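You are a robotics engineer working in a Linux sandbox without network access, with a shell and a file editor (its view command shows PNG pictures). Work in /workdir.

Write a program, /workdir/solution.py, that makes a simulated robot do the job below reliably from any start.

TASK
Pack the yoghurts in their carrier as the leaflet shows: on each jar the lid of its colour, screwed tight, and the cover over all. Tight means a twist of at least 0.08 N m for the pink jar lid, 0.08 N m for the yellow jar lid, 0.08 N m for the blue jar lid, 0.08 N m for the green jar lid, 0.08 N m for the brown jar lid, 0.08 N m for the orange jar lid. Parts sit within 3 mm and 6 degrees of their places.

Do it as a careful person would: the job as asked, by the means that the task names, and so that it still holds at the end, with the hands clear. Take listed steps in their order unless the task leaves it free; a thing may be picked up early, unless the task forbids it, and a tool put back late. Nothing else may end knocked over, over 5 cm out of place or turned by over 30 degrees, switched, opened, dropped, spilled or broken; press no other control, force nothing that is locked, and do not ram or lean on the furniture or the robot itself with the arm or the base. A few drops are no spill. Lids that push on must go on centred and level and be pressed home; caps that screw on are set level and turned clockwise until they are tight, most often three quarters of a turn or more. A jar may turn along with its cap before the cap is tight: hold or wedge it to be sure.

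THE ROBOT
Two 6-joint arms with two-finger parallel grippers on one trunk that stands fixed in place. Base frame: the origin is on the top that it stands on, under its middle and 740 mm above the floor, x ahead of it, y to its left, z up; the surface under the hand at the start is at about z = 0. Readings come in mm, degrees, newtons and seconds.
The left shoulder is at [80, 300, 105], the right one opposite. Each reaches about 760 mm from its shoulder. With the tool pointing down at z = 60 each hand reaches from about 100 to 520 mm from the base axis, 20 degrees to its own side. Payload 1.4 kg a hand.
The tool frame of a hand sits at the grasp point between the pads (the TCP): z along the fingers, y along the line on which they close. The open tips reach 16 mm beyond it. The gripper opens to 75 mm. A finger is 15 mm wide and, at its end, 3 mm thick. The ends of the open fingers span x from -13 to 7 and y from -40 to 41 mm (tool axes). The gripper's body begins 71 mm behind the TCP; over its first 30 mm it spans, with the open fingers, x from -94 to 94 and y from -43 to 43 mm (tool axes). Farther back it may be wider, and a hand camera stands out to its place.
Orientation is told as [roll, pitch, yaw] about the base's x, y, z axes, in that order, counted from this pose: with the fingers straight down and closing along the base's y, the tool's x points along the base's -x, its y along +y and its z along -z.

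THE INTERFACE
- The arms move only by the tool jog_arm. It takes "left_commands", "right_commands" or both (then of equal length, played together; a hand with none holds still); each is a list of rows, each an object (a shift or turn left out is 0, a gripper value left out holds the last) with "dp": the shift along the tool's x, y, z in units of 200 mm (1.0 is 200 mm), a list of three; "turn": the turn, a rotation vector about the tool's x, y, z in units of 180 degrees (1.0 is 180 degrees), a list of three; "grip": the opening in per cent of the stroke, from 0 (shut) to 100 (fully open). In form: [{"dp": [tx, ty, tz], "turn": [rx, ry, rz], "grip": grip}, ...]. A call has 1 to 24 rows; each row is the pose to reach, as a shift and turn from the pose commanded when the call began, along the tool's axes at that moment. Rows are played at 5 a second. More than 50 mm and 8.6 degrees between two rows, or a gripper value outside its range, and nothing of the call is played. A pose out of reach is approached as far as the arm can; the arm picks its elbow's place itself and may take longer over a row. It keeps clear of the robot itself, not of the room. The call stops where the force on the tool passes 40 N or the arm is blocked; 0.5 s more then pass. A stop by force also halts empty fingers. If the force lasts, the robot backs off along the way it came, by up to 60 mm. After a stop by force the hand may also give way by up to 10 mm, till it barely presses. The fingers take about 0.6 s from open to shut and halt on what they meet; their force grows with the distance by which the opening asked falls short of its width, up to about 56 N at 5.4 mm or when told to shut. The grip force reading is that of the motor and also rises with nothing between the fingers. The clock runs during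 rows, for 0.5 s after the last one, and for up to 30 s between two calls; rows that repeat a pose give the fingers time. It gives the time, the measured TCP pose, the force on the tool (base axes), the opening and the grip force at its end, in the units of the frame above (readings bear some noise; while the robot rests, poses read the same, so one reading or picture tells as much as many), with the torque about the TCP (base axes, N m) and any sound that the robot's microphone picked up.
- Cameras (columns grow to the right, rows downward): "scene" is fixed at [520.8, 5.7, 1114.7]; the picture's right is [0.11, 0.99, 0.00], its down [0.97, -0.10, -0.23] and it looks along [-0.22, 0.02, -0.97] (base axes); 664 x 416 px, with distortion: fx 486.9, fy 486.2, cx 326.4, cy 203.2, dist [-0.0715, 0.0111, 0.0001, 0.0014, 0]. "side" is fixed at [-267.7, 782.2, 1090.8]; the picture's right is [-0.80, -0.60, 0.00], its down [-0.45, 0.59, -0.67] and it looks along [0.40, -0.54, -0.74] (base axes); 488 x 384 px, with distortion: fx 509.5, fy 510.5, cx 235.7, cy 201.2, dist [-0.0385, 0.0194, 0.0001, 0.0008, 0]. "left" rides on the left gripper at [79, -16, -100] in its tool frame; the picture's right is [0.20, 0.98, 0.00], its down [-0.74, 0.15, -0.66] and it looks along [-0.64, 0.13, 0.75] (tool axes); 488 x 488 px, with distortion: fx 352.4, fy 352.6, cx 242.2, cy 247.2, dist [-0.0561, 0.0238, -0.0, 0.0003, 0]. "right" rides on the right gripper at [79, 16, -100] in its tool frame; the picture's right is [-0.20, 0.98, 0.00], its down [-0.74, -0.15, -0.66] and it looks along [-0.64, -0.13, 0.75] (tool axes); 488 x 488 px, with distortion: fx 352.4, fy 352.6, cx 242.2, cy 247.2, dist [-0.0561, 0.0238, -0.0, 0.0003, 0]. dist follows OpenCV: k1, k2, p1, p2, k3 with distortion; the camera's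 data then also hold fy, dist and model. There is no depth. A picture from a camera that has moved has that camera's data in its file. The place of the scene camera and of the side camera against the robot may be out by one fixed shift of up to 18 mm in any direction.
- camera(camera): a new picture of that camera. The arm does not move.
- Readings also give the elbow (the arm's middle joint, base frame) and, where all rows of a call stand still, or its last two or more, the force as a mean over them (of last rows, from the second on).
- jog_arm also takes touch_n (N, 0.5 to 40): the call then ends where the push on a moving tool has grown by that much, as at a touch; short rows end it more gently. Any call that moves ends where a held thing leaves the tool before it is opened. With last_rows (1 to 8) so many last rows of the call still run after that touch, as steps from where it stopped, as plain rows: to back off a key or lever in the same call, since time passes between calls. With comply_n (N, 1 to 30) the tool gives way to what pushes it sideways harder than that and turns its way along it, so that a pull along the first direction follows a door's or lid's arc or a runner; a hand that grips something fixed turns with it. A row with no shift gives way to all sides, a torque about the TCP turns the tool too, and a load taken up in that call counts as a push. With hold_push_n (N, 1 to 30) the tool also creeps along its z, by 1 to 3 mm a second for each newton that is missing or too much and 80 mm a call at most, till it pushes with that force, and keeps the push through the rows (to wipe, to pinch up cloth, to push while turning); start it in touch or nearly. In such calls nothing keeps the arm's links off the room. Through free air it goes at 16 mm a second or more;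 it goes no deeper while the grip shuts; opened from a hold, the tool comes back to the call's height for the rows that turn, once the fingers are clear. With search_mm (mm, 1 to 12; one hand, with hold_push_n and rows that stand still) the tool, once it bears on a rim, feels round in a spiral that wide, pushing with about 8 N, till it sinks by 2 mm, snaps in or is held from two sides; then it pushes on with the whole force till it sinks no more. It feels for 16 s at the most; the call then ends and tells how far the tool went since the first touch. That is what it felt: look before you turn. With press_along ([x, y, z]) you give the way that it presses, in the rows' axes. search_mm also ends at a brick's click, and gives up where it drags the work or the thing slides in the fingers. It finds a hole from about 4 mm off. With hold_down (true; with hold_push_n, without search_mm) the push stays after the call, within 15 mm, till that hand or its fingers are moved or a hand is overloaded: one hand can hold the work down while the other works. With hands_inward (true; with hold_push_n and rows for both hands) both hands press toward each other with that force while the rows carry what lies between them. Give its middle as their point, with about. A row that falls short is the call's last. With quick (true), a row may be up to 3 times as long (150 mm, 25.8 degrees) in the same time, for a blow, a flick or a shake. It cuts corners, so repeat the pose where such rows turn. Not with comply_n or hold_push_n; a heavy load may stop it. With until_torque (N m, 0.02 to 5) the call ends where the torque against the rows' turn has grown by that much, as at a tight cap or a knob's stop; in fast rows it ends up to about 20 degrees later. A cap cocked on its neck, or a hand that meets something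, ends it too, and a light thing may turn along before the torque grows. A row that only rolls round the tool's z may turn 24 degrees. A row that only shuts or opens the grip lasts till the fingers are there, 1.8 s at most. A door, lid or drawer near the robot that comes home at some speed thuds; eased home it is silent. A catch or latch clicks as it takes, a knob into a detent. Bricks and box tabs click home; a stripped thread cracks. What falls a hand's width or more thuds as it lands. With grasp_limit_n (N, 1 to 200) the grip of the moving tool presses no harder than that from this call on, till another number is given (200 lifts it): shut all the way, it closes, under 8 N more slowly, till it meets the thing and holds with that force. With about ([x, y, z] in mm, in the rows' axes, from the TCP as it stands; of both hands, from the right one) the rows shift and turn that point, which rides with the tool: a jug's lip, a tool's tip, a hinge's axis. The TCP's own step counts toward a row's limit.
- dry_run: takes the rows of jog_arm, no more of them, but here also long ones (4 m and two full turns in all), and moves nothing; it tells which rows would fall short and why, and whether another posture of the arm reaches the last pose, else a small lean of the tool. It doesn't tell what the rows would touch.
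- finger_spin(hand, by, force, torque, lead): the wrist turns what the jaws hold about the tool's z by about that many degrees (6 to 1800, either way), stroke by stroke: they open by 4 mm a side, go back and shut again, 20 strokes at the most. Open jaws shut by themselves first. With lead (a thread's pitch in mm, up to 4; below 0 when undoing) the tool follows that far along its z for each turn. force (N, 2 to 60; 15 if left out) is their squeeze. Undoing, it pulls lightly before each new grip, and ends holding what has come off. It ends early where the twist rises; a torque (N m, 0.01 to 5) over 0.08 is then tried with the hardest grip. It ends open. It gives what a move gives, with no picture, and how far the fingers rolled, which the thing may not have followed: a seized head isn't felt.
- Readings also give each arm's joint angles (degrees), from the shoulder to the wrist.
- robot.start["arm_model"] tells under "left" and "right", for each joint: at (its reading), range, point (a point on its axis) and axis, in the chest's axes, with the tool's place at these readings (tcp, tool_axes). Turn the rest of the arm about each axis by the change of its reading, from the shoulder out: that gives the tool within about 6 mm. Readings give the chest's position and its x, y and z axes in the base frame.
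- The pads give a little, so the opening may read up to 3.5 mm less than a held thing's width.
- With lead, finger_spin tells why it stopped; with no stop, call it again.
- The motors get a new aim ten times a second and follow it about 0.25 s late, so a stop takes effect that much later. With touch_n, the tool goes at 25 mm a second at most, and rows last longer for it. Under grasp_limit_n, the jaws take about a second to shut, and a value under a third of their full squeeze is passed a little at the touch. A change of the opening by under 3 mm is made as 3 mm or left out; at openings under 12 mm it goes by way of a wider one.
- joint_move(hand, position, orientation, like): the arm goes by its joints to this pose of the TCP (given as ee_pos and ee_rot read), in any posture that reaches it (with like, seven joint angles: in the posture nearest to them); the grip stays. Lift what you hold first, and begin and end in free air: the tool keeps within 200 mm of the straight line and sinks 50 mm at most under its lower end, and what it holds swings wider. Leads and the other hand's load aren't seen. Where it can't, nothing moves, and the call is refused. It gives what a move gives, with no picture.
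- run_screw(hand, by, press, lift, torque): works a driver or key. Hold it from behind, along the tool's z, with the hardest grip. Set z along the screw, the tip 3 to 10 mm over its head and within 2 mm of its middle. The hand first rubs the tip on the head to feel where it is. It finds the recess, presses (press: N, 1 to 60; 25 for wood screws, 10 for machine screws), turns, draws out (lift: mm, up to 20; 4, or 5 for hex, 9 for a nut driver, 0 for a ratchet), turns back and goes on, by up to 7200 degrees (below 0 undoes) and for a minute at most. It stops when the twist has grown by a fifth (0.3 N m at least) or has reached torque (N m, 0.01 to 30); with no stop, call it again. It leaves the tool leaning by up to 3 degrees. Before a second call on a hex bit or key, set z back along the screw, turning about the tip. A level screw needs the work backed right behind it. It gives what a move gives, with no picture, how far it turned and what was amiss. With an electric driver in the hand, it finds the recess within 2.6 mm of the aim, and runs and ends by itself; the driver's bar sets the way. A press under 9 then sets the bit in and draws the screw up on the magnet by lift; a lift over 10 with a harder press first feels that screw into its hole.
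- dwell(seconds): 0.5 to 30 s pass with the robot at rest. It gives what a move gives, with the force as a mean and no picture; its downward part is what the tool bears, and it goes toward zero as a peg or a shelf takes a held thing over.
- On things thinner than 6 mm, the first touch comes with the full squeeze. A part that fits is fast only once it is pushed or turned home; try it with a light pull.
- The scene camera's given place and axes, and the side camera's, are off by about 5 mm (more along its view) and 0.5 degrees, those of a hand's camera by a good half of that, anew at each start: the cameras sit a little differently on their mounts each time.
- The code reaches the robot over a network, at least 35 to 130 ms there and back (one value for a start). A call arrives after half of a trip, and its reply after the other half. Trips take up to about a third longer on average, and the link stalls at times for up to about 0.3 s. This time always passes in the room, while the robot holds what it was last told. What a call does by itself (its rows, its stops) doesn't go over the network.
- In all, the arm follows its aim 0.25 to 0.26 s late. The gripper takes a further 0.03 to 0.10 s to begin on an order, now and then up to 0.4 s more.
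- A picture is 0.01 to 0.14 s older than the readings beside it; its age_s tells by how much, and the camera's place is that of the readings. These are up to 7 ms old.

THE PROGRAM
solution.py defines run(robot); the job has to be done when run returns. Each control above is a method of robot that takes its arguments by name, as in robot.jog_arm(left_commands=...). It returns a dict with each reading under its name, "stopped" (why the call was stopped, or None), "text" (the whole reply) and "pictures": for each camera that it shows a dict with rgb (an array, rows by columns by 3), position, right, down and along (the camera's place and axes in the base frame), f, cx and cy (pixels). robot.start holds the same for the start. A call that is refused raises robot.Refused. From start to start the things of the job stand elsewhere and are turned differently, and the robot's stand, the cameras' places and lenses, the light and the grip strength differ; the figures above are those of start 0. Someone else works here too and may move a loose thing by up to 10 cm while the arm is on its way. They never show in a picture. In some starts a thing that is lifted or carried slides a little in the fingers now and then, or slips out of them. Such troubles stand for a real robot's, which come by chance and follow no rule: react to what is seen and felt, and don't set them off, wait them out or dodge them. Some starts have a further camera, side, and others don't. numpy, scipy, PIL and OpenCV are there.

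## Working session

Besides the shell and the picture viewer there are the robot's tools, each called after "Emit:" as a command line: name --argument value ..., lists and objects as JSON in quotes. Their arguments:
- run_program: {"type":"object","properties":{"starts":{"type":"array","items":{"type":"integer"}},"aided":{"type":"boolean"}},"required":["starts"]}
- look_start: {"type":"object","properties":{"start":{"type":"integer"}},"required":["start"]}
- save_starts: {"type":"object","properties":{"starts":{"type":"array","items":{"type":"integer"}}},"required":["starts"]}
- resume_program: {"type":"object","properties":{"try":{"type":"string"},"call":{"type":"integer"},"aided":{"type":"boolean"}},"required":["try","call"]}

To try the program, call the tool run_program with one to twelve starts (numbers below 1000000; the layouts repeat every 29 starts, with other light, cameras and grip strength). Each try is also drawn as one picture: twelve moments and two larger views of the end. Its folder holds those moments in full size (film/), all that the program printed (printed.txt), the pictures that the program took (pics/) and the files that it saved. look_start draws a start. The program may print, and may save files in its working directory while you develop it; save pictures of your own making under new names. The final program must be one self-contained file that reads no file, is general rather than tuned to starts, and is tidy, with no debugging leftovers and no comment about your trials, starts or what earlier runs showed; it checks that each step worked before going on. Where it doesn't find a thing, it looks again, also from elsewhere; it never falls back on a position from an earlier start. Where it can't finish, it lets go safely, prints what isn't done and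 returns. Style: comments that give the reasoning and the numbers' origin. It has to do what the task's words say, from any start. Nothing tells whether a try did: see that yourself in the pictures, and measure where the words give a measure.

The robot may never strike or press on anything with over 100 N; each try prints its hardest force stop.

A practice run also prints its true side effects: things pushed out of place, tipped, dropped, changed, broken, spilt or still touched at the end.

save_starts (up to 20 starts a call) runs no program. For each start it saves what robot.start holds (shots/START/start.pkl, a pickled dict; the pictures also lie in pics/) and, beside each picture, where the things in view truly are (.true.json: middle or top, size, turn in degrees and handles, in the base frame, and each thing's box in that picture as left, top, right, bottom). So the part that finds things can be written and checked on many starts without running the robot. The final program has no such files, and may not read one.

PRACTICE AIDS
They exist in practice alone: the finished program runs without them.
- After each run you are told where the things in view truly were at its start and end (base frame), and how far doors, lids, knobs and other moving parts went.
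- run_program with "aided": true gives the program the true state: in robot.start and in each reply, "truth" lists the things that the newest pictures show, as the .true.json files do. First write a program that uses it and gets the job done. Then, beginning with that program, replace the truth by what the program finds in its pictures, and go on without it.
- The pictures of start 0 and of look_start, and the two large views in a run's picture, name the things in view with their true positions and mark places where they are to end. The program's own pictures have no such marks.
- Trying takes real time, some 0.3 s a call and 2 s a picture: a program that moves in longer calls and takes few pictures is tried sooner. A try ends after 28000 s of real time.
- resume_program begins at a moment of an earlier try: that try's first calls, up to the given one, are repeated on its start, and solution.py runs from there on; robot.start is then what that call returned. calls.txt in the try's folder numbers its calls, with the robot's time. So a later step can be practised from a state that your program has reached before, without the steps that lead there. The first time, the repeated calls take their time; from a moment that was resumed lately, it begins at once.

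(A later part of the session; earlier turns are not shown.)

```bash
cd /workdir; cat src/30_arm.py
```

```text
# ---------------------------------------------------------------- driving an arm

PARKED = np.array([0., -55., 118., 75., 0., 0.])                # folded back over the arm's own base


class Trouble(Exception):
    """A step did not go as planned."""


def rocking(degrees):
    """Offsets from the aim for all joints. Each lasts two rows, as the motors follow a quarter second late."""
    return np.outer(np.repeat(degrees, 2), [.7, 1, 1, 1, 1, 1])


class Link:
    """The robot and its latest readings."""

    def __init__(self, robot):
        self.robot, self.readings = robot, dict(robot.start)

    def call(self, control, **arguments):
        try:
            reply = getattr(self.robot, control)(**arguments)
        except self.robot.Refused as refusal:
            raise Trouble(f'{control} was refused: {refusal}')
        self.readings.update(reply)
        return reply


class Arm:
    """One arm. Its true joint angles q are the read ones plus offsets, and its true base lies a little off the told
    one. Both are found by looking at the carrier."""

    def __init__(self, link, name):
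        self.link, self.name, self.side = link, name, 1 if name == 'left' else -1
        self.base = self.told_base = np.array([60., 300. * self.side, 105.])
        self.offsets = np.zeros(6)
        self.mount = np.zeros(6)                # how the camera truly sits, against its told place in the tool frame
        self.white = np.zeros(3)                # the log of the colour in which that camera shows white
        self.aim = self.read_pose()             # the pose commanded last; rows count from it
        self.aim_known = False
        self.first_q = self.q
        self.landmark = None                    # the carrier's pose as this arm's camera has been finding it
        self.held, self.grip = None, None       # the thing in the hand, and its pose in the tool frame

    def reading(self, key):
        return self.link.readings[f'{self.name}_{key}']

    def read_pose(self):
        return pose(Rotation.from_euler('xyz', self.reading('ee_rot'), degrees=True).as_matrix() @ DOWN,
                    self.reading('ee_pos'))

    @property
    def q(self):
        return inverse(self.told_base, self.read_pose()) + self.offsets

    @property
    def tool(self):
        return self.forward(self.q)

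    @property
    def width(self):
        return self.reading('gripper_width')

    def forward(self, q):
        return forward(self.base, q)

    def solve(self, M):
        return inverse(self.base, M)

    def limits(self):
        """The ranges, less two degrees, as both the readings and the true angles have to keep to them."""
        low, high = JOINT_MIN + np.maximum(self.offsets, 0) + 2, JOINT_MAX + np.minimum(self.offsets, 0) - 2
        low[2] = FOREARM_BEND + 16              # a nearly straight elbow could tip over
        return low, high

    def clamp(self, q):
        low, high = self.limits()
        return np.clip(q, low + .1, high - .1)

    def slack(self, q):
        """Degrees left to the nearest end of a range; negative where there is no solution."""
        low, high = self.limits()
        return np.nan_to_num(np.minimum(q - low, high - q).min(-1), nan=-1)

    def pedestal(self):
        x, y, _ = self.base
        return [Prism(shift(x, y, 82), (48, 48, 82), 48), block((x - 46, y - 110, 0), (x + 46, y + 110, 20))]

    def load(self):
        """Balls round what the hand holds, in the tool frame."""
        return place_balls(self.grip, BALLS[self.held.kind]) if self.held else None

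    @property
    def parked(self):
        return abs(self.q - PARKED).max() < 6

    @property
    def holds_squarely(self):
        """The pads give, so that a held thing reads up to 3.5 mm narrower than it is."""
        half = COVER_BAR.half if self.has_cover else SHAPES[self.held.kind][0].half
        return -4.5 < self.width - 2 * half[np.argmax(abs(self.held.side_held(self.grip)))] < 2.5

    @property
    def has_cover(self):
        return self.held is not None and self.held.kind == 'cover'

    def idle_postures(self):
        """Where the arm is while the other one works. With the cover it stays to be looked at, and then sinks."""
        if not self.has_cover:
            return [PARKED]
        return [q for q in self.solve(shift(z=[0, -40, -80]) @ self.tool) if np.isfinite(q).all()]

    def trunk(self, q):
        _, shoulder, elbow, wrist, _, _ = skeleton(self.base, q)
        return self.pedestal() + [rod(shoulder, elbow, 45), rod(elbow, wrist, 45)]

    def prisms(self, q):
        tool, _, _, _, hub, ahead = skeleton(self.base, q)
        hand = [rod(hub, hub + 75 * ahead, 38), Prism(tool @ shift(5, 0, -145), (105, 60, 85), 30),
                Prism(tool @ shift(-22, 0, -22), (34, self.width / 2 + 20, 40), 10)]
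        return self.trunk(q) + hand

    def load_prisms(self, q):
        return self.held.prisms(self.forward(q) @ self.grip) if self.held else []

    def commands(self, q, opening):
        steps = [untwist(step) for step in inv(self.aim) @ forward(self.told_base, q - self.offsets)]
        grip = {} if opening is None else {'grip': 100 * opening / FULL_OPENING}
        return {f'{self.name}_commands': [{'dp': (step[:3] / 200).tolist(), 'turn': (step[3:] / 180).tolist(), **grip}
                                          for step in steps]}

    def would_go(self, poses, opening):
        """The robot keeps a margin round itself that only it knows exactly."""
        q = self.solve(poses)
        return 'body' not in self.link.call('dry_run', **self.commands(np.r_[raised(q[0], [20, 10]), q], opening))['text']

    def play(self, q, opening=None, **options):
        """Plays rows given as true joint angles, and tells why they were stopped, if they were."""
        for part in np.array_split(q, -(-len(q) // 24)):
            reply = self.link.call('jog_arm', **self.commands(part, opening), **options)
            self.aim = forward(self.told_base, part[-1] - self.offsets)
            stopped = reply['stopped'] or ('a row fell short' if 'out of reach' in reply['text'] else None)
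            if stopped:
                self.aim, self.aim_known = self.read_pose(), False
                return stopped
        return None

    @property
    def q_aim(self):
        return inverse(self.told_base, self.aim) + self.offsets

    def rows_along(self, corners, step):
        """Rows along a path in joint space, within a row's limits, starting and ending gently."""
        fine = np.concatenate([np.linspace(a, b, 40) for a, b in zip(corners[:-1], corners[1:])])
        tools = self.forward(fine)
        moves = inv(tools[:-1]) @ tools[1:]
        turns = np.degrees(np.arccos(np.clip((np.trace(moves, axis1=1, axis2=2) - 2) / 2, -1, 1)))
        gone = np.r_[0, np.cumsum(np.maximum(norm(moves[:, :3, 3]) / step, turns / 7.5) + 1e-9)]
        count = int(np.ceil(gone[-1]))
        shares = np.cumsum([.5] + [1] * (count - 1) + [.5])
        return np.stack([np.interp(shares / shares[-1] * gone[-1], gone, joint) for joint in fine.T], 1)

    def follow_rows(self, q, opening=None):
        stopped = self.play(q, opening)
        if stopped:
            raise Trouble(f'the {self.name} arm was stopped: {stopped}')

    def follow(self, corners, step=40., opening=None):
        self.follow_rows(self.rows_along([self.q_aim, *corners], step), opening)

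    def straight(self, M, step=15.):
        """Moves the aim along a straight line to a pose."""
        start = self.forward(self.q_aim)
        way = untwist(inv(start) @ M)
        q = self.solve(np.array([start @ twist(way * t) for t in np.linspace(0, 1, 7)[1:]]))
        if np.isnan(q).any():
            raise Trouble(f'a straight move is out of the {self.name} arm\'s reach')
        self.follow(self.clamp(q), step)

    def nudge(self, x=0, y=0, z=0, step=15.):
        self.straight(shift(x, y, z) @ self.forward(self.q_aim), step)

    def aim_for(self, M):
        """The joint angles to aim at for the tool to get to a pose, given how far the soft arm is off its aim."""
        q = self.solve(M)
        if np.isnan(q).any():
            raise Trouble(f'a pose is out of the {self.name} arm\'s reach')
        return self.clamp(q + self.q_aim - self.q)

    def miss(self, M):
        return norm(self.tool[:3, 3] - M[:3, 3])

    def steer(self, M, tolerance=2.):
        """Takes the tool straight to a pose. Friction leaves it up to 5 mm off; more means that it met something."""
        for _ in range(3):
            self.straight(self.forward(self.aim_for(M)))
            if self.miss(M) > 9:
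                raise Trouble(f'the {self.name} hand met something on its way')
            if self.miss(M) < tolerance:
                return

    def settle(self, M):
        """Takes the tool to a pose close by within a millimetre. The joints stick within half a degree of their
        aim, so they are rocked by a little more than that, and then ever less."""
        if self.miss(M) > 9 or norm(untwist(inv(self.tool) @ M)[3:]) > 4:
            self.steer(M, 9)
        for _ in range(3):
            self.follow_rows(self.aim_for(M) + rocking([.85, -.72, .6, -.5, .4, -.3, 0]))
            if self.miss(M) < 1:
                return

    def glide(self, poses):
        """Takes the settled tool slowly through poses close by. Rocked by as much as they stick, the joints don't lag."""
        corners = np.array([self.q_aim] + [self.aim_for(M) for M in poses])
        rows = np.stack([np.interp(np.arange(1, 25), np.linspace(0, 22, len(corners)), joint) for joint in corners.T], 1)
        self.follow_rows(rows + rocking([*np.resize([.55, -.55], 11), 0]))

    def set_opening(self, opening, **options):
        stopped = self.link.call('jog_arm', **{f'{self.name}_commands': [{'grip': 100 * opening / FULL_OPENING}] * 2},
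                                 **options)['stopped']
        if stopped:
            self.aim, self.aim_known = self.read_pose(), False

    def find_aim(self):
        """Rows count from the commanded pose, which no reading tells after a stop. In free air a move by the
        joints, which takes an absolute pose, makes it known again."""
        if not self.aim_known:
            here = self.read_pose()
            angles = Rotation.from_matrix(here[:3, :3] @ DOWN).as_euler('xyz', degrees=True)
            try:
                self.link.call('joint_move', hand=self.name, position=here[:3, 3].tolist(), orientation=angles.tolist())
            except Trouble:
                return
            self.aim, self.aim_known = here, True
```

```bash
cd /workdir; cat src/60_plan.py src/70_look.py
```

```text
# ---------------------------------------------------------------- choosing grasps and regrasps

STANDOFF = 55.                                  # a hand comes and goes along its fingers, from and to this far back
LID_TIGHT, LID_LOOSE = 32.5, 37.                # the height of a lid's middle over its jar's, as measured
JAR_SEAT = POCKET_FLOOR + JAR_HALF[2]
REGRASP = 2.                                    # what setting a thing down and taking it anew costs
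MAKESHIFT = REGRASP + 2.                        # and so with a grasp that is askew or shallow


def by_the_tips(pitch, depth):
    """Tool poses, pitched about the closing line, that have the origin between the pads and the tips' lowest
    corner so far below it."""
    angle = np.radians(pitch)
    return turn(1, pitch) @ pose(DOWN) @ shift(-1.5, 0, (depth - 5.5 * abs(np.sin(angle))) / np.cos(angle) - 16)


class Grasps:
    """The ways to hold a kind of thing: tool poses in its frame, each of which may be turned by its period."""

    def __init__(self, poses, costs, opening, force):
        self.poses, self.costs, self.opening, self.force = poses, costs, opening, force


def jar_grasps():
    """By two flat sides, at any pitch. High up the fingers clear the carrier; near the middle the weight twists
    least. The camera should see the band from the side."""
    pitch, height = combinations(np.arange(-135, 136, 15), (16, 4))
    poses = shift(z=height) @ turn(1, pitch) @ pose(DOWN)
    sideways = abs(unit(carry(poses, np.array([[79., 0, -100]]))[:, 0] - BAND_Z * UP)[:, 0])
    costs = 1.5 * crowding(sideways, .55) + np.sin(np.radians(pitch)) ** 2 * (.6 + height / 50)
    return Grasps(poses, costs, 68., 30.)


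def lid_grasps():
    pitch = np.arange(-60, 41, 10)
    return Grasps(by_the_tips(pitch, 5.5), (pitch / 45) ** 2, 66., 15.)


def cover_grasps():
    """Across the bar or along it, pitched no more than leaves the camera and the fingers over the cover's top."""
    pitch, yaw = combinations(np.arange(-42, 31, 6), (0, 90))
    return Grasps(COVER_BAR.at @ turn(2, yaw) @ by_the_tips(pitch, 7.5), (pitch / 45) ** 2 + yaw / 200, 75., 30.)


def makeshift_jar_grasps():
    """Askew to its sides, over its corners, anywhere along it or by the tips only: the pads' friction holds it."""
    roll, skew, pitch, height, back = combinations(np.arange(-30, 46, 15), np.arange(-24, 25, 12),
                                                   np.arange(-150, 151, 15), (16, 4, -10, -22), (0, 9))
    poses = shift(z=height) @ turn(2, roll) @ turn(0, skew) @ turn(1, pitch) @ pose(DOWN) @ shift(z=-back)
    play = gaps(place_balls(poses, hand_balls(1, FULL_OPENING)), SHAPES['jar']).min(1)
    costs = (2 * crowding(play, 12) + (skew / 24) ** 2 + .5 * abs(np.sin(np.radians(2 * roll))) +
             (height / 30) ** 2 + back / 12)
    return Grasps(poses[play > 4], costs[play > 4], FULL_OPENING, 30.)


def makeshift_lid_grasps():
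    """Askew by less than the 18 degrees of its diagonal, over which it would flip."""
    skew, pitch = combinations(np.arange(-12, 13, 6), np.arange(-70, 71, 10))
    return Grasps(turn(0, skew) @ by_the_tips(pitch, 5.5), (pitch / 50) ** 2 + (skew / 12) ** 2, 66., 15.)


GRASPS = {'jar': jar_grasps(), 'lid': lid_grasps(), 'cover': cover_grasps()}
MAKESHIFTS = {'jar': makeshift_jar_grasps(), 'lid': makeshift_lid_grasps(), 'cover': GRASPS['cover']}


def opening_for(thing, grip):
    return (GRASPS if thing.askew(grip) < 5 else MAKESHIFTS)[thing.kind].opening


def seat_of(thing):
    """Where a thing belongs, in the carrier's frame."""
    if thing.kind == 'cover':
        return shift(z=LEDGE + COVER_HALF[2])
    return shift(*POCKETS[thing.colour], JAR_SEAT + (LID_TIGHT if thing.kind == 'lid' else 0))


def variants(thing, places, grasps):
    """Tool poses by place, grasp and turn of the thing."""
    turns = turn(2, np.arange(0, 360, PERIODS[thing.kind]))
    return places[:, None, None] @ (turns @ grasps[:, None])


# How high over its seat each kind is lined up: a centimetre over the carrier, the jar's mouth or the lids.
HOVER = {'jar': 41., 'lid': 22., 'cover': 68.}
BACKING_OUT = (0, 0), (0, 25), (0, STANDOFF)


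def way_costs(room, arm, thing, tools, stations, opening):
    """How awkward each tool pose is, with the stations (so far up, so far back) on the way to it; inf if it won't do."""
    flat = tools.reshape(-1, 4, 4)
    costs, alive = np.zeros(len(flat)), np.flatnonzero(flat[:, 2, 2] < -.45)
    for up, back in stations:
        q = arm.solve(shift(z=up) @ flat[alive] @ shift(z=-back))
        gap = room.clearance(arm, q, opening, ignore=[thing], grasping=True)
        costs[alive] = np.maximum(costs[alive], 3 * crowding(gap, 14) + 1.5 * crowding(arm.slack(q), 9))
        alive = alive[gap > 1.5]
    result = np.full(len(flat), np.inf)
    result[alive] = costs[alive]
    return result.reshape(tools.shape[:-2])


def stroke_steps(costs):
    """For each turn of a lid's grasp, by how many further steps it can be turned clockwise."""
    ahead = np.array([np.roll(costs, k, -1) < 2 for k in range(1, 13)])
    return np.cumprod(ahead, 0).sum(0)


def seat_costs(room, arm, thing, seat, grasps):
    """Costs by grasp and turn of packing a thing. A lid must be turned by a sixth at least before it is let go."""
    tools = variants(thing, seat[None], grasps)[0]
    hover = HOVER[thing.kind]
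    costs = way_costs(room, arm, thing, tools, (*BACKING_OUT, (hover / 2, 0), (hover + 4, 0)),
                      62. if thing.kind == 'jar' else GRASPS[thing.kind].opening)
    if thing.kind == 'lid':
        steps = stroke_steps(way_costs(room, arm, thing, tools, BACKING_OUT, GRASPS['lid'].opening))
        costs += np.where(steps >= 4, 2 * crowding(steps, 10), np.inf)
    return costs


def free_places(room, thing):
    """Poses in which the thing could rest on the board or the table, at a number of well spread spots."""
    spots = np.array(combinations(np.arange(165., 520, 12.5), np.arange(-380., 381, 12.5), [0.])).T
    spots = spots[np.all([norm((spots - arm.base)[:, :2]) > 190 for arm in room.arms], 0)]
    spots[:, 2], to_rim = room.floor_under(spots)
    others = room.fixtures() + [prism for other in room.things if other is not thing and other.at is not None
                                for prism in other.prisms()]
    radius = {'jar': 46, 'lid': 26, 'cover': 75}[thing.kind]
    space = np.min([prism.distance(spots + 8 * UP) for prism in others], 0) - radius
    good = (space > 15) & (to_rim > radius) & ((spots[:, 2] > 0) | (thing.kind != 'cover'))
    spots, worth, chosen = spots[good], np.minimum(space[good], 70), []
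    while len(chosen) < 22 and worth.max(initial=0) > 0:
        chosen.append(spots[np.argmax(worth)])
        worth[norm(spots - chosen[-1]) < 55] = 0
    if thing.kind == 'jar':
        rests = np.r_[shift(z=JAR_HALF[2]) @ turn(2, np.arange(0, 90, 18)),
                      shift(z=JAR_HALF[0]) @ turn(2, np.arange(0, 360, 24)) @ turn(1, 90),
                      shift(z=JAR_HALF[2]) @ turn(2, [0, 45]) @ turn(1, 180)]       # only if it is held that way up
    else:
        rests = shift(z=[LID_HALF]) if thing.kind == 'lid' else shift(z=COVER_HALF[2]) @ turn(2, np.arange(0, 180, 15))
    places = (pose(p=np.reshape(chosen, (-1, 1, 3))) @ rests).reshape(-1, 4, 4)
    return places[gaps(place_balls(places, BALLS[thing.kind]), others).min(1, initial=AMPLE) > 12]


class Plan:
    """The cheapest way for a thing to its seat, by up to two stops on the table. A jar that lies or leans has to be
    stood up in steps, and what one arm can take only the other may be able to pack.

    Without a seat, the thing only has to get away from a place. After a setback, chance shuffles the costs."""

    def __init__(self, room, thing, seat, setbacks=0, away_from=(0, 0, 1000)):
        self.room, self.thing, self.seat, self.away_from = room, thing, seat, away_from
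        self.grasps = GRASPS[thing.kind]
        self.random, self.doubt = np.random.default_rng(setbacks), min(.6 * setbacks, 3)
        self.places = self.values = self.by_stop = None
        self.direct = np.full((len(room.arms), len(self.grasps.poses)), np.inf)
        if seat is not None:
            self.direct = np.array([seat_costs(room, arm, thing, seat, self.grasps.poses).min(-1) for arm in room.arms])

    def costs(self, arm, places, grasps, opening):
        return way_costs(self.room, arm, self.thing, variants(self.thing, places, grasps), BACKING_OUT, opening)

    def shuffled(self, costs):
        return costs + self.doubt * self.random.random(costs.shape)

    def weigh_stops(self):
        """What remains to be paid after each possible stop, and for each arm and grasp by way of the best one."""
        if self.places is None:
            self.places = free_places(self.room, self.thing)
            costs = np.array([self.costs(arm, self.places, self.grasps.poses, self.grasps.opening).min(-1)
                              for arm in self.room.arms])
            onward = self.direct
            for _ in range(2):
                if self.seat is None:
                    onward = 8 * crowding(norm(self.places[:, :3, 3] - self.away_from), 300)[:, None]
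                    self.values = (costs + onward).min((0, 2))
                else:
                    self.values = (costs + (onward + self.grasps.costs)[:, None]).min((0, 2)) + REGRASP
                self.by_stop = (costs + self.values[:, None]).min(1, initial=np.inf)
                onward = np.minimum(self.direct, self.by_stop)

    def stop_costs(self, arm, grip):
        """Costs by stop and turn for a thing in this grip. A stop that leads nowhere still beats none."""
        self.weigh_stops()
        costs = self.costs(arm, self.places, inv(grip)[None], opening_for(self.thing, grip))[:, 0]
        return costs + np.minimum(self.values, 50)[:, None]

    def costs_here(self, grasps):
        """Costs by arm, grasp and turn of taking the thing where it lies."""
        costs = [self.costs(arm, self.thing.at[None], grasps.poses, grasps.opening)[0] for arm in self.room.arms]
        return np.array(costs) + grasps.costs[:, None]

    def cheapest(self, costs, grasps):
        """The few cheapest choices: cost, arm and grasp."""
        costs = self.shuffled(costs)
        order = np.unravel_index(np.argsort(costs, None)[:min(np.isfinite(costs).sum(), 15)], costs.shape)
        return [(costs[k, grasp, turned], self.room.arms[k], turn(2, PERIODS[self.thing.kind] * turned) @ grasps.poses[grasp])
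                for k, grasp, turned in zip(*order)]

    def pick(self):
        """The arm and its grasp, or None."""
        here = self.costs_here(self.grasps)
        total = here + self.direct[..., None]
        if total.min() > here.min() + REGRASP + .5:
            self.weigh_stops()
            total = here + np.minimum(self.direct, self.by_stop)[..., None]
        choices = self.cheapest(total, self.grasps)
        if total.min() + self.doubt > MAKESHIFT + 1:
            makeshifts = MAKESHIFTS[self.thing.kind]
            choices += [(cost + MAKESHIFT - REGRASP + self.stop_costs(arm, inv(grasp)).min(initial=np.inf), arm, grasp)
                        for cost, arm, grasp in self.cheapest(self.costs_here(makeshifts), makeshifts)]
        for cost, arm, grasp in sorted(choices, key=lambda choice: choice[0]):
            if np.isfinite(cost) and (norm(self.thing.at[:2, 3] - arm.base[:2]) > 260 or arm.would_go(
                    self.thing.at @ grasp @ shift(z=[-STANDOFF, -25, 3]), opening_for(self.thing, inv(grasp)))):
                return arm, grasp
        return None

    def place(self, arm, may_pack=True):
        """Whether the held thing goes to its seat, and the pose that it is to get; None if there is no place."""
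        options, period = [], PERIODS[self.thing.kind]
        if may_pack and self.seat is not None:
            costs = self.shuffled(seat_costs(self.room, arm, self.thing, self.seat, inv(arm.grip)[None])[0])
            options.append((costs.min(), True, self.seat @ turn(2, period * np.argmin(costs))))
        if not options or options[0][0] > REGRASP + .5 + self.doubt:
            costs = self.shuffled(self.stop_costs(arm, arm.grip))
            if costs.size:
                stop, turned = np.unravel_index(np.argmin(costs), costs.shape)
                options.append((costs.min(), False, self.places[stop] @ turn(2, period * turned)))
        cost, packs, at = min(options, key=lambda option: option[0], default=(np.inf, False, None))
        return (packs, at) if np.isfinite(cost) else None


# ---------------------------------------------------------------- moving about and looking

class Observer:
    """Moves the arms through free air and keeps the room up to date with what their cameras see."""

    def __init__(self, robot):
        self.link, self.room = Link(robot), Room()
        self.arms = self.room.arms = [Arm(self.link, 'left'), Arm(self.link, 'right')]
        self.carrier, self.cover = Thing('carrier'), Thing('cover')
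        self.jars = {colour: Thing('jar', colour) for colour in POCKETS}
        self.lids = {colour: Thing('lid', colour) for colour in POCKETS}
        self.room.things = [self.carrier, self.cover, *self.jars.values(), *self.lids.values()]
        self.lens = {}                          # for each arm a view that stands for any taken with open fingers
        self.sightings = []

    def free_arms(self):
        return [arm for arm in self.arms if not arm.held]

    def shoot(self, arm):
        picture = self.link.call('camera', camera=arm.name)['pictures'][arm.name]
        blockers = [prism for other in self.arms for prism in (other.trunk(other.q) if other is arm else other.prisms(other.q))]
        view = View(arm, picture, blockers)
        self.notice(view)
        return view

    def travel(self, arm, q, opening=None):
        """Takes an arm to these joint angles, after the other one has made way."""
        for other in self.arms:
            if other is not arm:
                self.park(other)
        self.move(arm, q, opening)

    def move(self, arm, q, opening=None):
        if np.isnan(q).any():
            raise Trouble(f'a pose is out of the {arm.name} arm\'s reach')
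        path = route(self.room, arm, arm.clamp(q), max(arm.width, opening or 0))
        if path is None:
            raise Trouble(f'the {arm.name} arm has no free way')
        arm.follow(path[1:], 30. if arm.held else 40., opening)
        arm.find_aim()

    def park(self, arm):
        if not arm.parked and not arm.has_cover:
            self.move(arm, PARKED)

    def viewpoints(self, arm, targets, distances):
        """Joint angles from which the arm can safely look at one of the targets, with a cost for each."""
        q = arm.solve(np.concatenate([sweet_poses(arm, target, distances) for target in targets]))
        q = q[arm.slack(q) > 1]
        q = q[altitude(arm, q) > SAFE_HEIGHT]
        gap = self.room.clearance(arm, q, FULL_OPENING)
        return q[gap > 14], (crowding(gap, AMPLE) + .3 * crowding(arm.slack(q), 8))[gap > 14]

    def in_sight(self, arm, q, points, ignore=()):
        """For each row of joint angles and each point: whether it would show, and the way from it to the camera."""
        lens = self.lens[arm]
        tool, shoulder, elbow = skeleton(arm.base, q)[:3]
        camera = tool @ lens.eye
        roomy = lens.cached('roomy', lambda: cv2.erode(lens.free, np.ones((21, 21))))
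        shows = sample(roomy, lens.pixels(carry(inv(camera), points))) > .5
        way = camera[:, None, :3, 3] - points
        row, point = np.nonzero(shows)
        steps = np.minimum([20, 40, 65, 95, 130, 170, 220, 280], norm(way[row, point])[:, None])
        probes = points[point, None] + unit(way[row, point])[:, None] * steps[..., None]
        offset, upper = probes - shoulder[row, None], unit(elbow - shoulder)[row, None]
        along = np.clip((offset * upper).sum(-1, keepdims=True), 0, UPPER_ARM)
        balls = np.concatenate([probes, np.zeros(probes.shape[:-1] + (1,))], -1)
        clear = gaps(balls, self.room.obstacles(arm, ignore) + arm.pedestal()) > 6
        shows[row, point] = (clear & (norm(offset - along * upper) > 55)).all(1)
        return shows, way

    def look_from(self, arm, q, cost):
        """A view from the cheapest of these joint angles that the arm can get to."""
        for k in np.argsort(cost)[:4]:
            try:
                self.travel(arm, q[k], FULL_OPENING)
            except Trouble as trouble:
                print(trouble)
                continue
            return self.shoot(arm)
        return None

    def wake(self):
        """The hands start just over the things, so they first rise."""
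        for arm in self.arms:
            self.lens[arm] = self.shoot(arm)
            arm.follow([arm.q + [0, -14, 0, 0, 0, 0]], opening=FULL_OPENING)
            arm.find_aim()

    def note_carrier(self, view, search=True):
        at = see_carrier(view, self.carrier.at, search=search) if view else None
        if at is not None:
            self.sightings.append((view, inv(view.at) @ at))
            self.carrier.at = at
        return at is not None

    def recalibrate(self, views=()):
        self.carrier.at = calibrate(self.arms, self.sightings)
        for arm in self.arms:
            arm.landmark = self.carrier.at
        for view in (*self.lens.values(), *views):
            view.update()

    def find_carrier(self, arm):
        for x, y in (360, 30), (470, 60), (340, -130), (340, 190), (240, 20), (480, -150), (480, 220):
            q, cost = self.viewpoints(arm, [(x, y, 48)], (320, 380))
            slant = angle_between(arm.forward(q)[:, :3, 3] - (x, y, 48), UP)
            if self.note_carrier(self.look_from(arm, q, cost + (slant / 25) ** 2 + (norm(q - arm.q) / 150) ** 2)):
                return True
        return False

    def calibrate_on_carrier(self):
        """Views of the carrier with the wrist turned every way tell the joints' offsets from the camera's."""
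        views = []
        for arm in self.arms:
            if self.carrier.at is None and not self.find_carrier(arm):
                continue
            for lean, roll, distance, slant in ((0, 0, 300, 36), (0, 85, 230, 24), (35, 30, 220, 45),
                                                (0, 0, 220, 60), (-35, -30, 220, 45), (0, -85, 230, 24)):
                top = carry(self.carrier.at, CARRIER_TOP * UP[None])
                q, cost = self.viewpoints(arm, top, (200, 230, 260, 300, 360))
                way = (arm.forward(q) @ told_eye(arm.side))[:, :3, 3] - top
                cost += (((q[:, 4] - lean) / 14) ** 2 + ((q[:, 5] - roll) / 30) ** 2 +
                         ((norm(way) - distance) / 60) ** 2 + ((angle_between(way, UP) - slant) / 20) ** 2)
                views.append(self.look_from(arm, q, cost))
                if not self.note_carrier(views[-1]):
                    self.find_carrier(arm)
        if len(self.sightings) < 4:
            raise Trouble('the carrier was not found')
        views = [view for view in views if view]
        self.recalibrate(views)
        return views

    def sweep(self, cells, looks=1.6, earlier=()):
        """Takes a few views in which each of the cells shows about so many times, and yields them one by one."""
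        def worth(arm, q):
            shows, way = self.in_sight(arm, q, cells)
            slant = np.interp(angle_between(way, UP), (10, 28, 48, 68), (.4, 1, 1, 0))      # bands show from the side
            return shows * np.minimum(1, 340 / norm(way)) ** 2 * slant

        need = np.full(len(cells), looks)
        for view in earlier:
            need -= .5 * worth(view.arm, (view.q_read + view.arm.offsets)[None])[0]
        random, pool = np.random.default_rng(len(self.sightings) + int(self.link.readings['time'])), []
        for arm in self.free_arms():
            own = cells[norm((cells - arm.base)[:, :2]) < 620]
            if len(own):
                targets = own[random.permutation(len(own))[:40]]
                q, cost = self.viewpoints(arm, targets, (220, 290, 350, 410))
                picked = random.permutation(len(q))[:900]
                pool += zip([arm] * len(picked), q[picked], 1 / (1 + .3 * cost[picked]), worth(arm, q[picked]))
        chosen = []
        while pool and len(chosen) < 20:
            need = np.maximum(need, 0)
            gains = [share * (np.minimum(seen, need) * need).sum() for _, _, share, seen in pool]
            if max(gains) < min(2.5, .1 * len(cells)):
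                break
            chosen.append(pool.pop(int(np.argmax(gains))))
            need -= chosen[-1][3]
        for arm in sorted(self.arms, key=lambda a: -abs(a.q - PARKED).max()):
            todo = [q for owner, q, _, _ in chosen if owner is arm]
            while todo:
                q = todo.pop(int(np.argmin([norm(q - arm.q) for q in todo])))
                view = self.look_from(arm, q[None], [0])
                if view:
                    yield view

    def table_cells(self):
        x, y = combinations(np.arange(90, 601, 42.5), np.arange(-420, 461, 40))
        return np.c_[x, y, np.full(len(x), 25.)]
```

```bash
cd /workdir; cat src/75_track.py
```

```text
# ---------------------------------------------------------------- knowing where the things are

class Tracker(Observer):
    """Finds the things, and checks in every picture that they are still where they were."""

    def in_the_way(self, *but):
        """Prisms round the things that may hide something, a little lean so that they spare their own edges."""
        prisms = [prism for thing in self.room.things if thing.at is not None and thing not in but
                  for prism in thing.prisms(less=2.5)]
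        return prisms + [prism for arm in self.arms if arm.held not in but for prism in arm.load_prisms(arm.q)]

    def survey(self):
        self.wake()
        views = self.calibrate_on_carrier()
        for view in self.sweep(self.table_cells(), earlier=list(views)):
            views.append(view)
            self.note_carrier(view, search=False)
        self.recalibrate(views)
        self.sightings.clear()
        self.room.board = see_board(views)
        self.room.leaflets, self.room.wall = see_fixtures(views, self.room.board)
        self.find([thing for thing in self.room.things if thing.at is None], views)

    def resting(self, thing, at):
        """A prior for a thing that seems to stand flat, or None. Only on the board's rim is a slight tilt real."""
        floor, to_rim = (value[0] for value in self.room.floor_under(at[None, :3, 3]))
        height = floor + {'jar': JAR_HALF[2], 'lid': LID_HALF, 'cover': COVER_HALF[2]}[thing.kind]
        if tilt(at) > (14 if to_rim > 36 else 8) or at[2, 3] > height + 14:
            return None
        spread = 2.5 if to_rim > 6 else 12
        return lambda poses: np.c_[np.degrees(poses[:, :2, 2]), (poses[:, 2, 3] - height) / spread]

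    def track(self, thing, views):
        """Updates a loose thing's pose, if the last of these views shows it about where it was."""
        prisms = self.in_the_way(thing)
        at, share = refit(thing, thing.at, views, self.resting(thing, thing.at), prisms)
        if share > .45:
            thing.at, thing.doubted = thing.alike(at, thing.at), False
        return share > .45

    def packed(self):
        return [thing for thing in self.room.things if thing.seat is not None]

    def laden_outline(self, at, view):
        """What is packed hides some of the carrier's edges, but has edges of its own."""
        parts = [edges for thing in self.packed() for edges in moved_edges(outline_of(thing), at, thing.seat, view)]
        for edges in parts:
            edges.weight *= .5
        return carrier_outline(at, view) + parts

    def put_carrier(self, at):
        self.carrier.at = at
        for thing in self.packed():
            thing.at = at @ thing.seat

    def track_carrier(self, view):
        """Refines the carrier's pose from whatever shows of it, and tells whether nothing speaks against it.

        From one posture to the next an arm finds it within 1.5 mm and half a degree of the same place."""
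        arm = view.arm
        self.put_carrier(arm.landmark)
        at, support = snap(arm.landmark, [view], self.laden_outline, (7, 5, 3, 2, 2),
                           staying_near(arm.landmark, 1.5, .5), self.in_the_way(self.carrier, self.cover))
        on_steps, seen = support[0]
        if on_steps < .45 * (seen - 15):
            return False
        self.put_carrier(at)
        arm.landmark = arm.landmark @ twist(untwist(inv(arm.landmark) @ at) * on_steps / (on_steps + 100))
        return True

    def search_carrier(self, view):
        """Looks for the carrier anywhere in a view, and tells whether it is there."""
        at = see_carrier(view, view.arm.landmark, True, outline=self.laden_outline, prisms=lambda at: [
            prism for thing in self.packed() for prism in thing.prisms(at @ thing.seat, 2.5)])
        if at is None:
            return False
        moved = untwist(inv(view.arm.landmark) @ at)
        if norm(moved[:2]) > 3 or abs(moved[5]) > 1:
            for arm in self.arms:
                arm.landmark = arm.landmark @ shift(*moved[:2]) @ turn(2, moved[5])
        self.put_carrier(view.arm.landmark)
        self.carrier.doubted = False
        return True

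    def track_held(self, view):
        """Updates the pose of the held lid or jar in the hand, where it may have slid or swung between the pads."""
        arm, thing = view.arm, view.arm.held
        across, play = (thing.side_held(arm.grip), 1.5) if arm.holds_squarely else (arm.grip[1, :3], 8)

        def colour_at(grips, loops):
            return np.array(loops[thing.kind].overlap(loop_pose(thing, view.tool @ grips), view, thing.colour))

        def size(grips):
            return (norm(arm.grip[:3, 3] - view.eye[:3, 3]) / norm(grips[..., :3, 3] - view.eye[:3, 3])) ** 2

        def fit(grip, reaches):
            def between_pads(poses):
                now = inv(view.tool) @ poses
                return np.c_[now[:, 1, 3] / 1.5, np.degrees(now[:, 1, :3] - across) / play,
                             (now[:, :3, 3] - grip[:3, 3]) / 5, np.degrees(now[:, :3, 2] - grip[:3, 2]) / 5]

            at, share = refit(thing, view.tool @ grip, [view], between_pads, reaches=reaches, held=True)
            grip = inv(view.tool) @ at
            shown, coloured = colour_at(grip, SIDES)
            return share * coloured / (shown + 30) * min(size(grip), 1), grip

        worth, grip = fit(arm.grip, (3, 2, 1.5, 1, 1))
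        if worth < .65:
            slips = np.array(combinations(*[np.arange(-21, 22, 3)] * 2, np.arange(-40, 41, 8)))
            grips = shift(slips[0], 0, slips[1]) @ pose(p=arm.grip[:3, 3]) @ turn(1, slips[2]) @ pose(arm.grip[:3, :3])
            gain = size(grips) * ([-.5, 1] @ (colour_at(grips, SIDES) + colour_at(grips, LOOPS)))
            gain -= [1, 1, .25] @ slips ** 2 / 12
            worth += .03
            for count in range(24):
                best = np.argmax(gain)
                gain[[1, 1, .2] @ (slips - slips[:, [best]]) ** 2 < 50] = -np.inf
                worth, grip = max((worth, grip), fit(grips[best], (4, 3, 2, 1, 1)), key=lambda fit: fit[0])
                if worth > .72 - count / 200:
                    break
        if norm(untwist(inv(grip) @ arm.grip)[:5]) > 3:         # the prior has held it back
            worth, grip = max((worth - .05, grip), fit(grip, (3, 2, 1, 1)), key=lambda fit: fit[0])
        if worth > .5:
            arm.grip = thing.alike(grip, arm.grip)
        self.worth = worth
        return worth > .5

    def track_cover(self, view, guess, swing_axis=None):
        """The pose of the cover over the carrier, or None. The guess rests on the other arm's calibration, and
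        the cover may have swung between that arm's pads."""
        def fit(start):
            at, support = snap(start, [view], hovering_outline, (10, 7, 4, 2.5, 1.5, 1.5), staying_near(start, 4, 1.5),
                               self.in_the_way(self.cover))
            return support[0, 0] / (support[0, 1] + 6), at

        share, at = fit(guess)
        if share < .65 and swing_axis is not None:
            swings = swing_axis @ shift(*combinations((-10, 0, 10), [0], (0, 7))) @ turn(1, np.c_[[-12, -6, 0, 6, 12]])
            fits = [fit(start) for start in (swings @ inv(swing_axis) @ guess).reshape(-1, 4, 4)]
            share, at = max([(share + .05, at)] + fits, key=lambda fit: fit[0])
        return at if share > .45 else None

    def notice(self, view):
        """Doubts the things that should show plainly in this view and don't."""
        for thing in self.room.things if self.room.board is not None else ():
            if thing.at is None or thing.seat is not None or thing.doubted or thing.doubts > 1:
                continue
            if norm(thing.at[:3, 3] - view.at[:3, 3]) > 400:
                continue
            prisms = self.in_the_way(thing)
            if thing.kind in LOOPS:
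                at, loop = loop_pose(thing, thing.at), LOOPS[thing.kind]
                shown, coloured = loop.overlap(at, view, thing.colour)
                gone = shown > 450 and coloured < .2 * shown and not hidden(view, carry(at, loop.ring[::4]), prisms).any()
            else:
                outline = cover_outline if thing is self.cover else carrier_outline
                on_steps, seen = snap(thing.at, [view], outline, (5, 3, 1.5), level_prior(2), prisms)[1][0]
                gone = seen > (50 if thing is self.cover else 120) and on_steps < .4 * seen
            if gone:
                thing.doubt()

    def look_closely(self, place, thing, unlike=(), arm=None):
        """A view of a thing at a place, from a side unlike the given camera positions, by this arm if it can."""
        large = thing.kind not in LOOPS
        points = sunflower(12) * 125 + np.outer(np.resize([-35, 35], 12), UP) if large else sunflower(12) * 42
        points = place + np.r_[np.zeros((1, 3)), points]
        axis = UP if thing.at is None else thing.at[:3, 2]
        options = []
        for candidate in self.free_arms():
            q, cost = self.viewpoints(candidate, [place], (260, 310, 360) if large else (180, 215, 250, 300, 360))
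            if len(q):
                shows, way = self.in_sight(candidate, q, points, [thing])
                cost += 10 * (1 - shows.mean(1)) + (norm(way[:, 0]) / (260 if large else 170)) ** 2
                cost += 4 * crowding(np.sin(np.radians(angle_between(way[:, 0], axis))), .7)
                cost += sum(3 * crowding(angle_between(way[:, 0], camera - place), 45) for camera in unlike)
                options.append((candidate, q, cost + (norm(q - candidate.q) / 200) ** 2 + 2 * (candidate is not arm)))
        for option in sorted(options, key=lambda option: option[2].min()):
            view = self.look_from(*option)
            if view:
                return [view]
        return []

    def look_twice(self, place, thing, arm=None):
        views = self.look_closely(place, thing, arm=arm)
        return views + self.look_closely(place, thing, [view.at[:3, 3] for view in views], arm)

    def weigh_mouth(self, jar, at, views):
        """The pose with the mouth at the end that all looks so far speak for. A good look is worth about 0.06."""
        jar.evidence = min(jar.evidence + mouth_up(jar.colour, loop_pose(jar, at), views) * min(len(views), 2), .3)
        at, jar.evidence = at if jar.evidence >= 0 else upended(at), abs(jar.evidence)
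        return at

    def accept(self, thing, worth, at, views):
        if worth <= .35:
            return False
        if thing is not self.cover:
            views = best_views(views, at[:3, 3], thing.colour)
        if thing.kind == 'jar':
            along = 0 if thing.at is None else thing.at[:3, 2] @ at[:3, 2]
            if abs(along) < .85:
                thing.evidence = .1 * (tilt(at) < 65)
            at = self.weigh_mouth(thing, upended(at) if along <= -.85 else at, views)
        thing.at = at
        self.track(thing, views)
        thing.doubted = worth < .5
        return True

    def identify(self, things, views):
        """Finds these things in the views. Places that have a missing colour but no clear shape get a closer look."""
        if self.cover in things:
            self.accept(self.cover, *see_cover(views, self.room, self.carrier.at), views[-1:])
        unclear = []
        for colour in POCKETS:
            pair = self.lids[colour], self.jars[colour]

            def missing():
                return [thing for thing in pair if thing in things and thing.at is None]

            def known():
                return [thing for thing in pair if thing.at is not None]

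            for place in colour_places(views, colour, self.room, known) if missing() else ():
                worth, at, thing = max(((*find_pot(thing, place, views), thing) for thing in missing()),
                                       key=lambda fit: fit[0])
                if not self.accept(thing, worth, at, views):
                    unclear.append((place, pair))
                if not missing():
                    break
        for place, pair in unclear:
            missing = [thing for thing in pair if thing in things and thing.at is None]
            close = self.look_twice(place, missing[0]) if missing else []
            known = [thing for thing in pair if thing.at is not None]
            for place in colour_places(close, pair[0].colour, self.room, lambda: known):
                worth, at, thing = max(((*find_pot(thing, place, close), thing) for thing in missing),
                                       key=lambda fit: fit[0])
                if self.accept(thing, worth, at, close):
                    break

    def find(self, things, views=(), near=None):
        """Looks for things: in the given views, near a place, and then all over the table, twice."""
        for thing in things:
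            thing.at, thing.doubted = None, False
        cells = self.table_cells()
        areas = [cells, cells] if near is None else [cells[norm((cells - near)[:, :2]) < 150], cells, cells]
        views = list(views)
        while True:
            if views:
                self.identify([thing for thing in things if thing.at is None], views)
            if not areas or all(thing.at is not None for thing in things):
                return
            views = list(self.sweep(areas.pop(0), 2.))

    def find_carrier_again(self):
        tried = []
        for way in 0, 0, 100, 100, 100:
            place = self.carrier.at[:3, 3] + way * rot(2, 120 * len(tried))[:, 0]
            for view in self.look_closely(place, self.carrier, tried):
                if self.search_carrier(view):
                    return
                tried.append(view.at[:3, 3])
        raise Trouble('the carrier was not found again')

    def locate(self, thing, arm=None, unlike=()):
        """Makes sure of a loose thing's pose by looking at it anew, and gives the views that show it."""
        for _ in range(2):
            if thing.at is None:
                self.find([thing])
            if thing.at is None:
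                break
            before = thing.at
            views = self.look_closely(before[:3, 3], thing, unlike, arm)
            sure = views and not thing.doubted and (thing.kind != 'jar' or tilt(before) < 30)
            if sure and self.track(thing, views) and norm(untwist(inv(before) @ thing.at)) < 9:
                return views
            views += self.look_closely(before[:3, 3], thing, [view.at[:3, 3] for view in views], arm)
            if views:
                fit = fit_cover(before, views) if thing is self.cover else find_pot(thing, before[:3, 3], views)
                if self.accept(thing, *fit, views):
                    thing.doubted = False
                    thing.doubts *= norm((thing.at - before)[:3, 3]) < 15
                    return views
            self.find([thing], views, before[:3, 3])
        raise Trouble(f'the {thing.name} was not found')

    def review(self):
        """Looks after the things that are in doubt."""
        for thing in self.room.things:
            if thing.doubted and thing is self.carrier:
                self.find_carrier_again()
            elif thing.doubted and thing.at is not None:
                self.locate(thing)
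```

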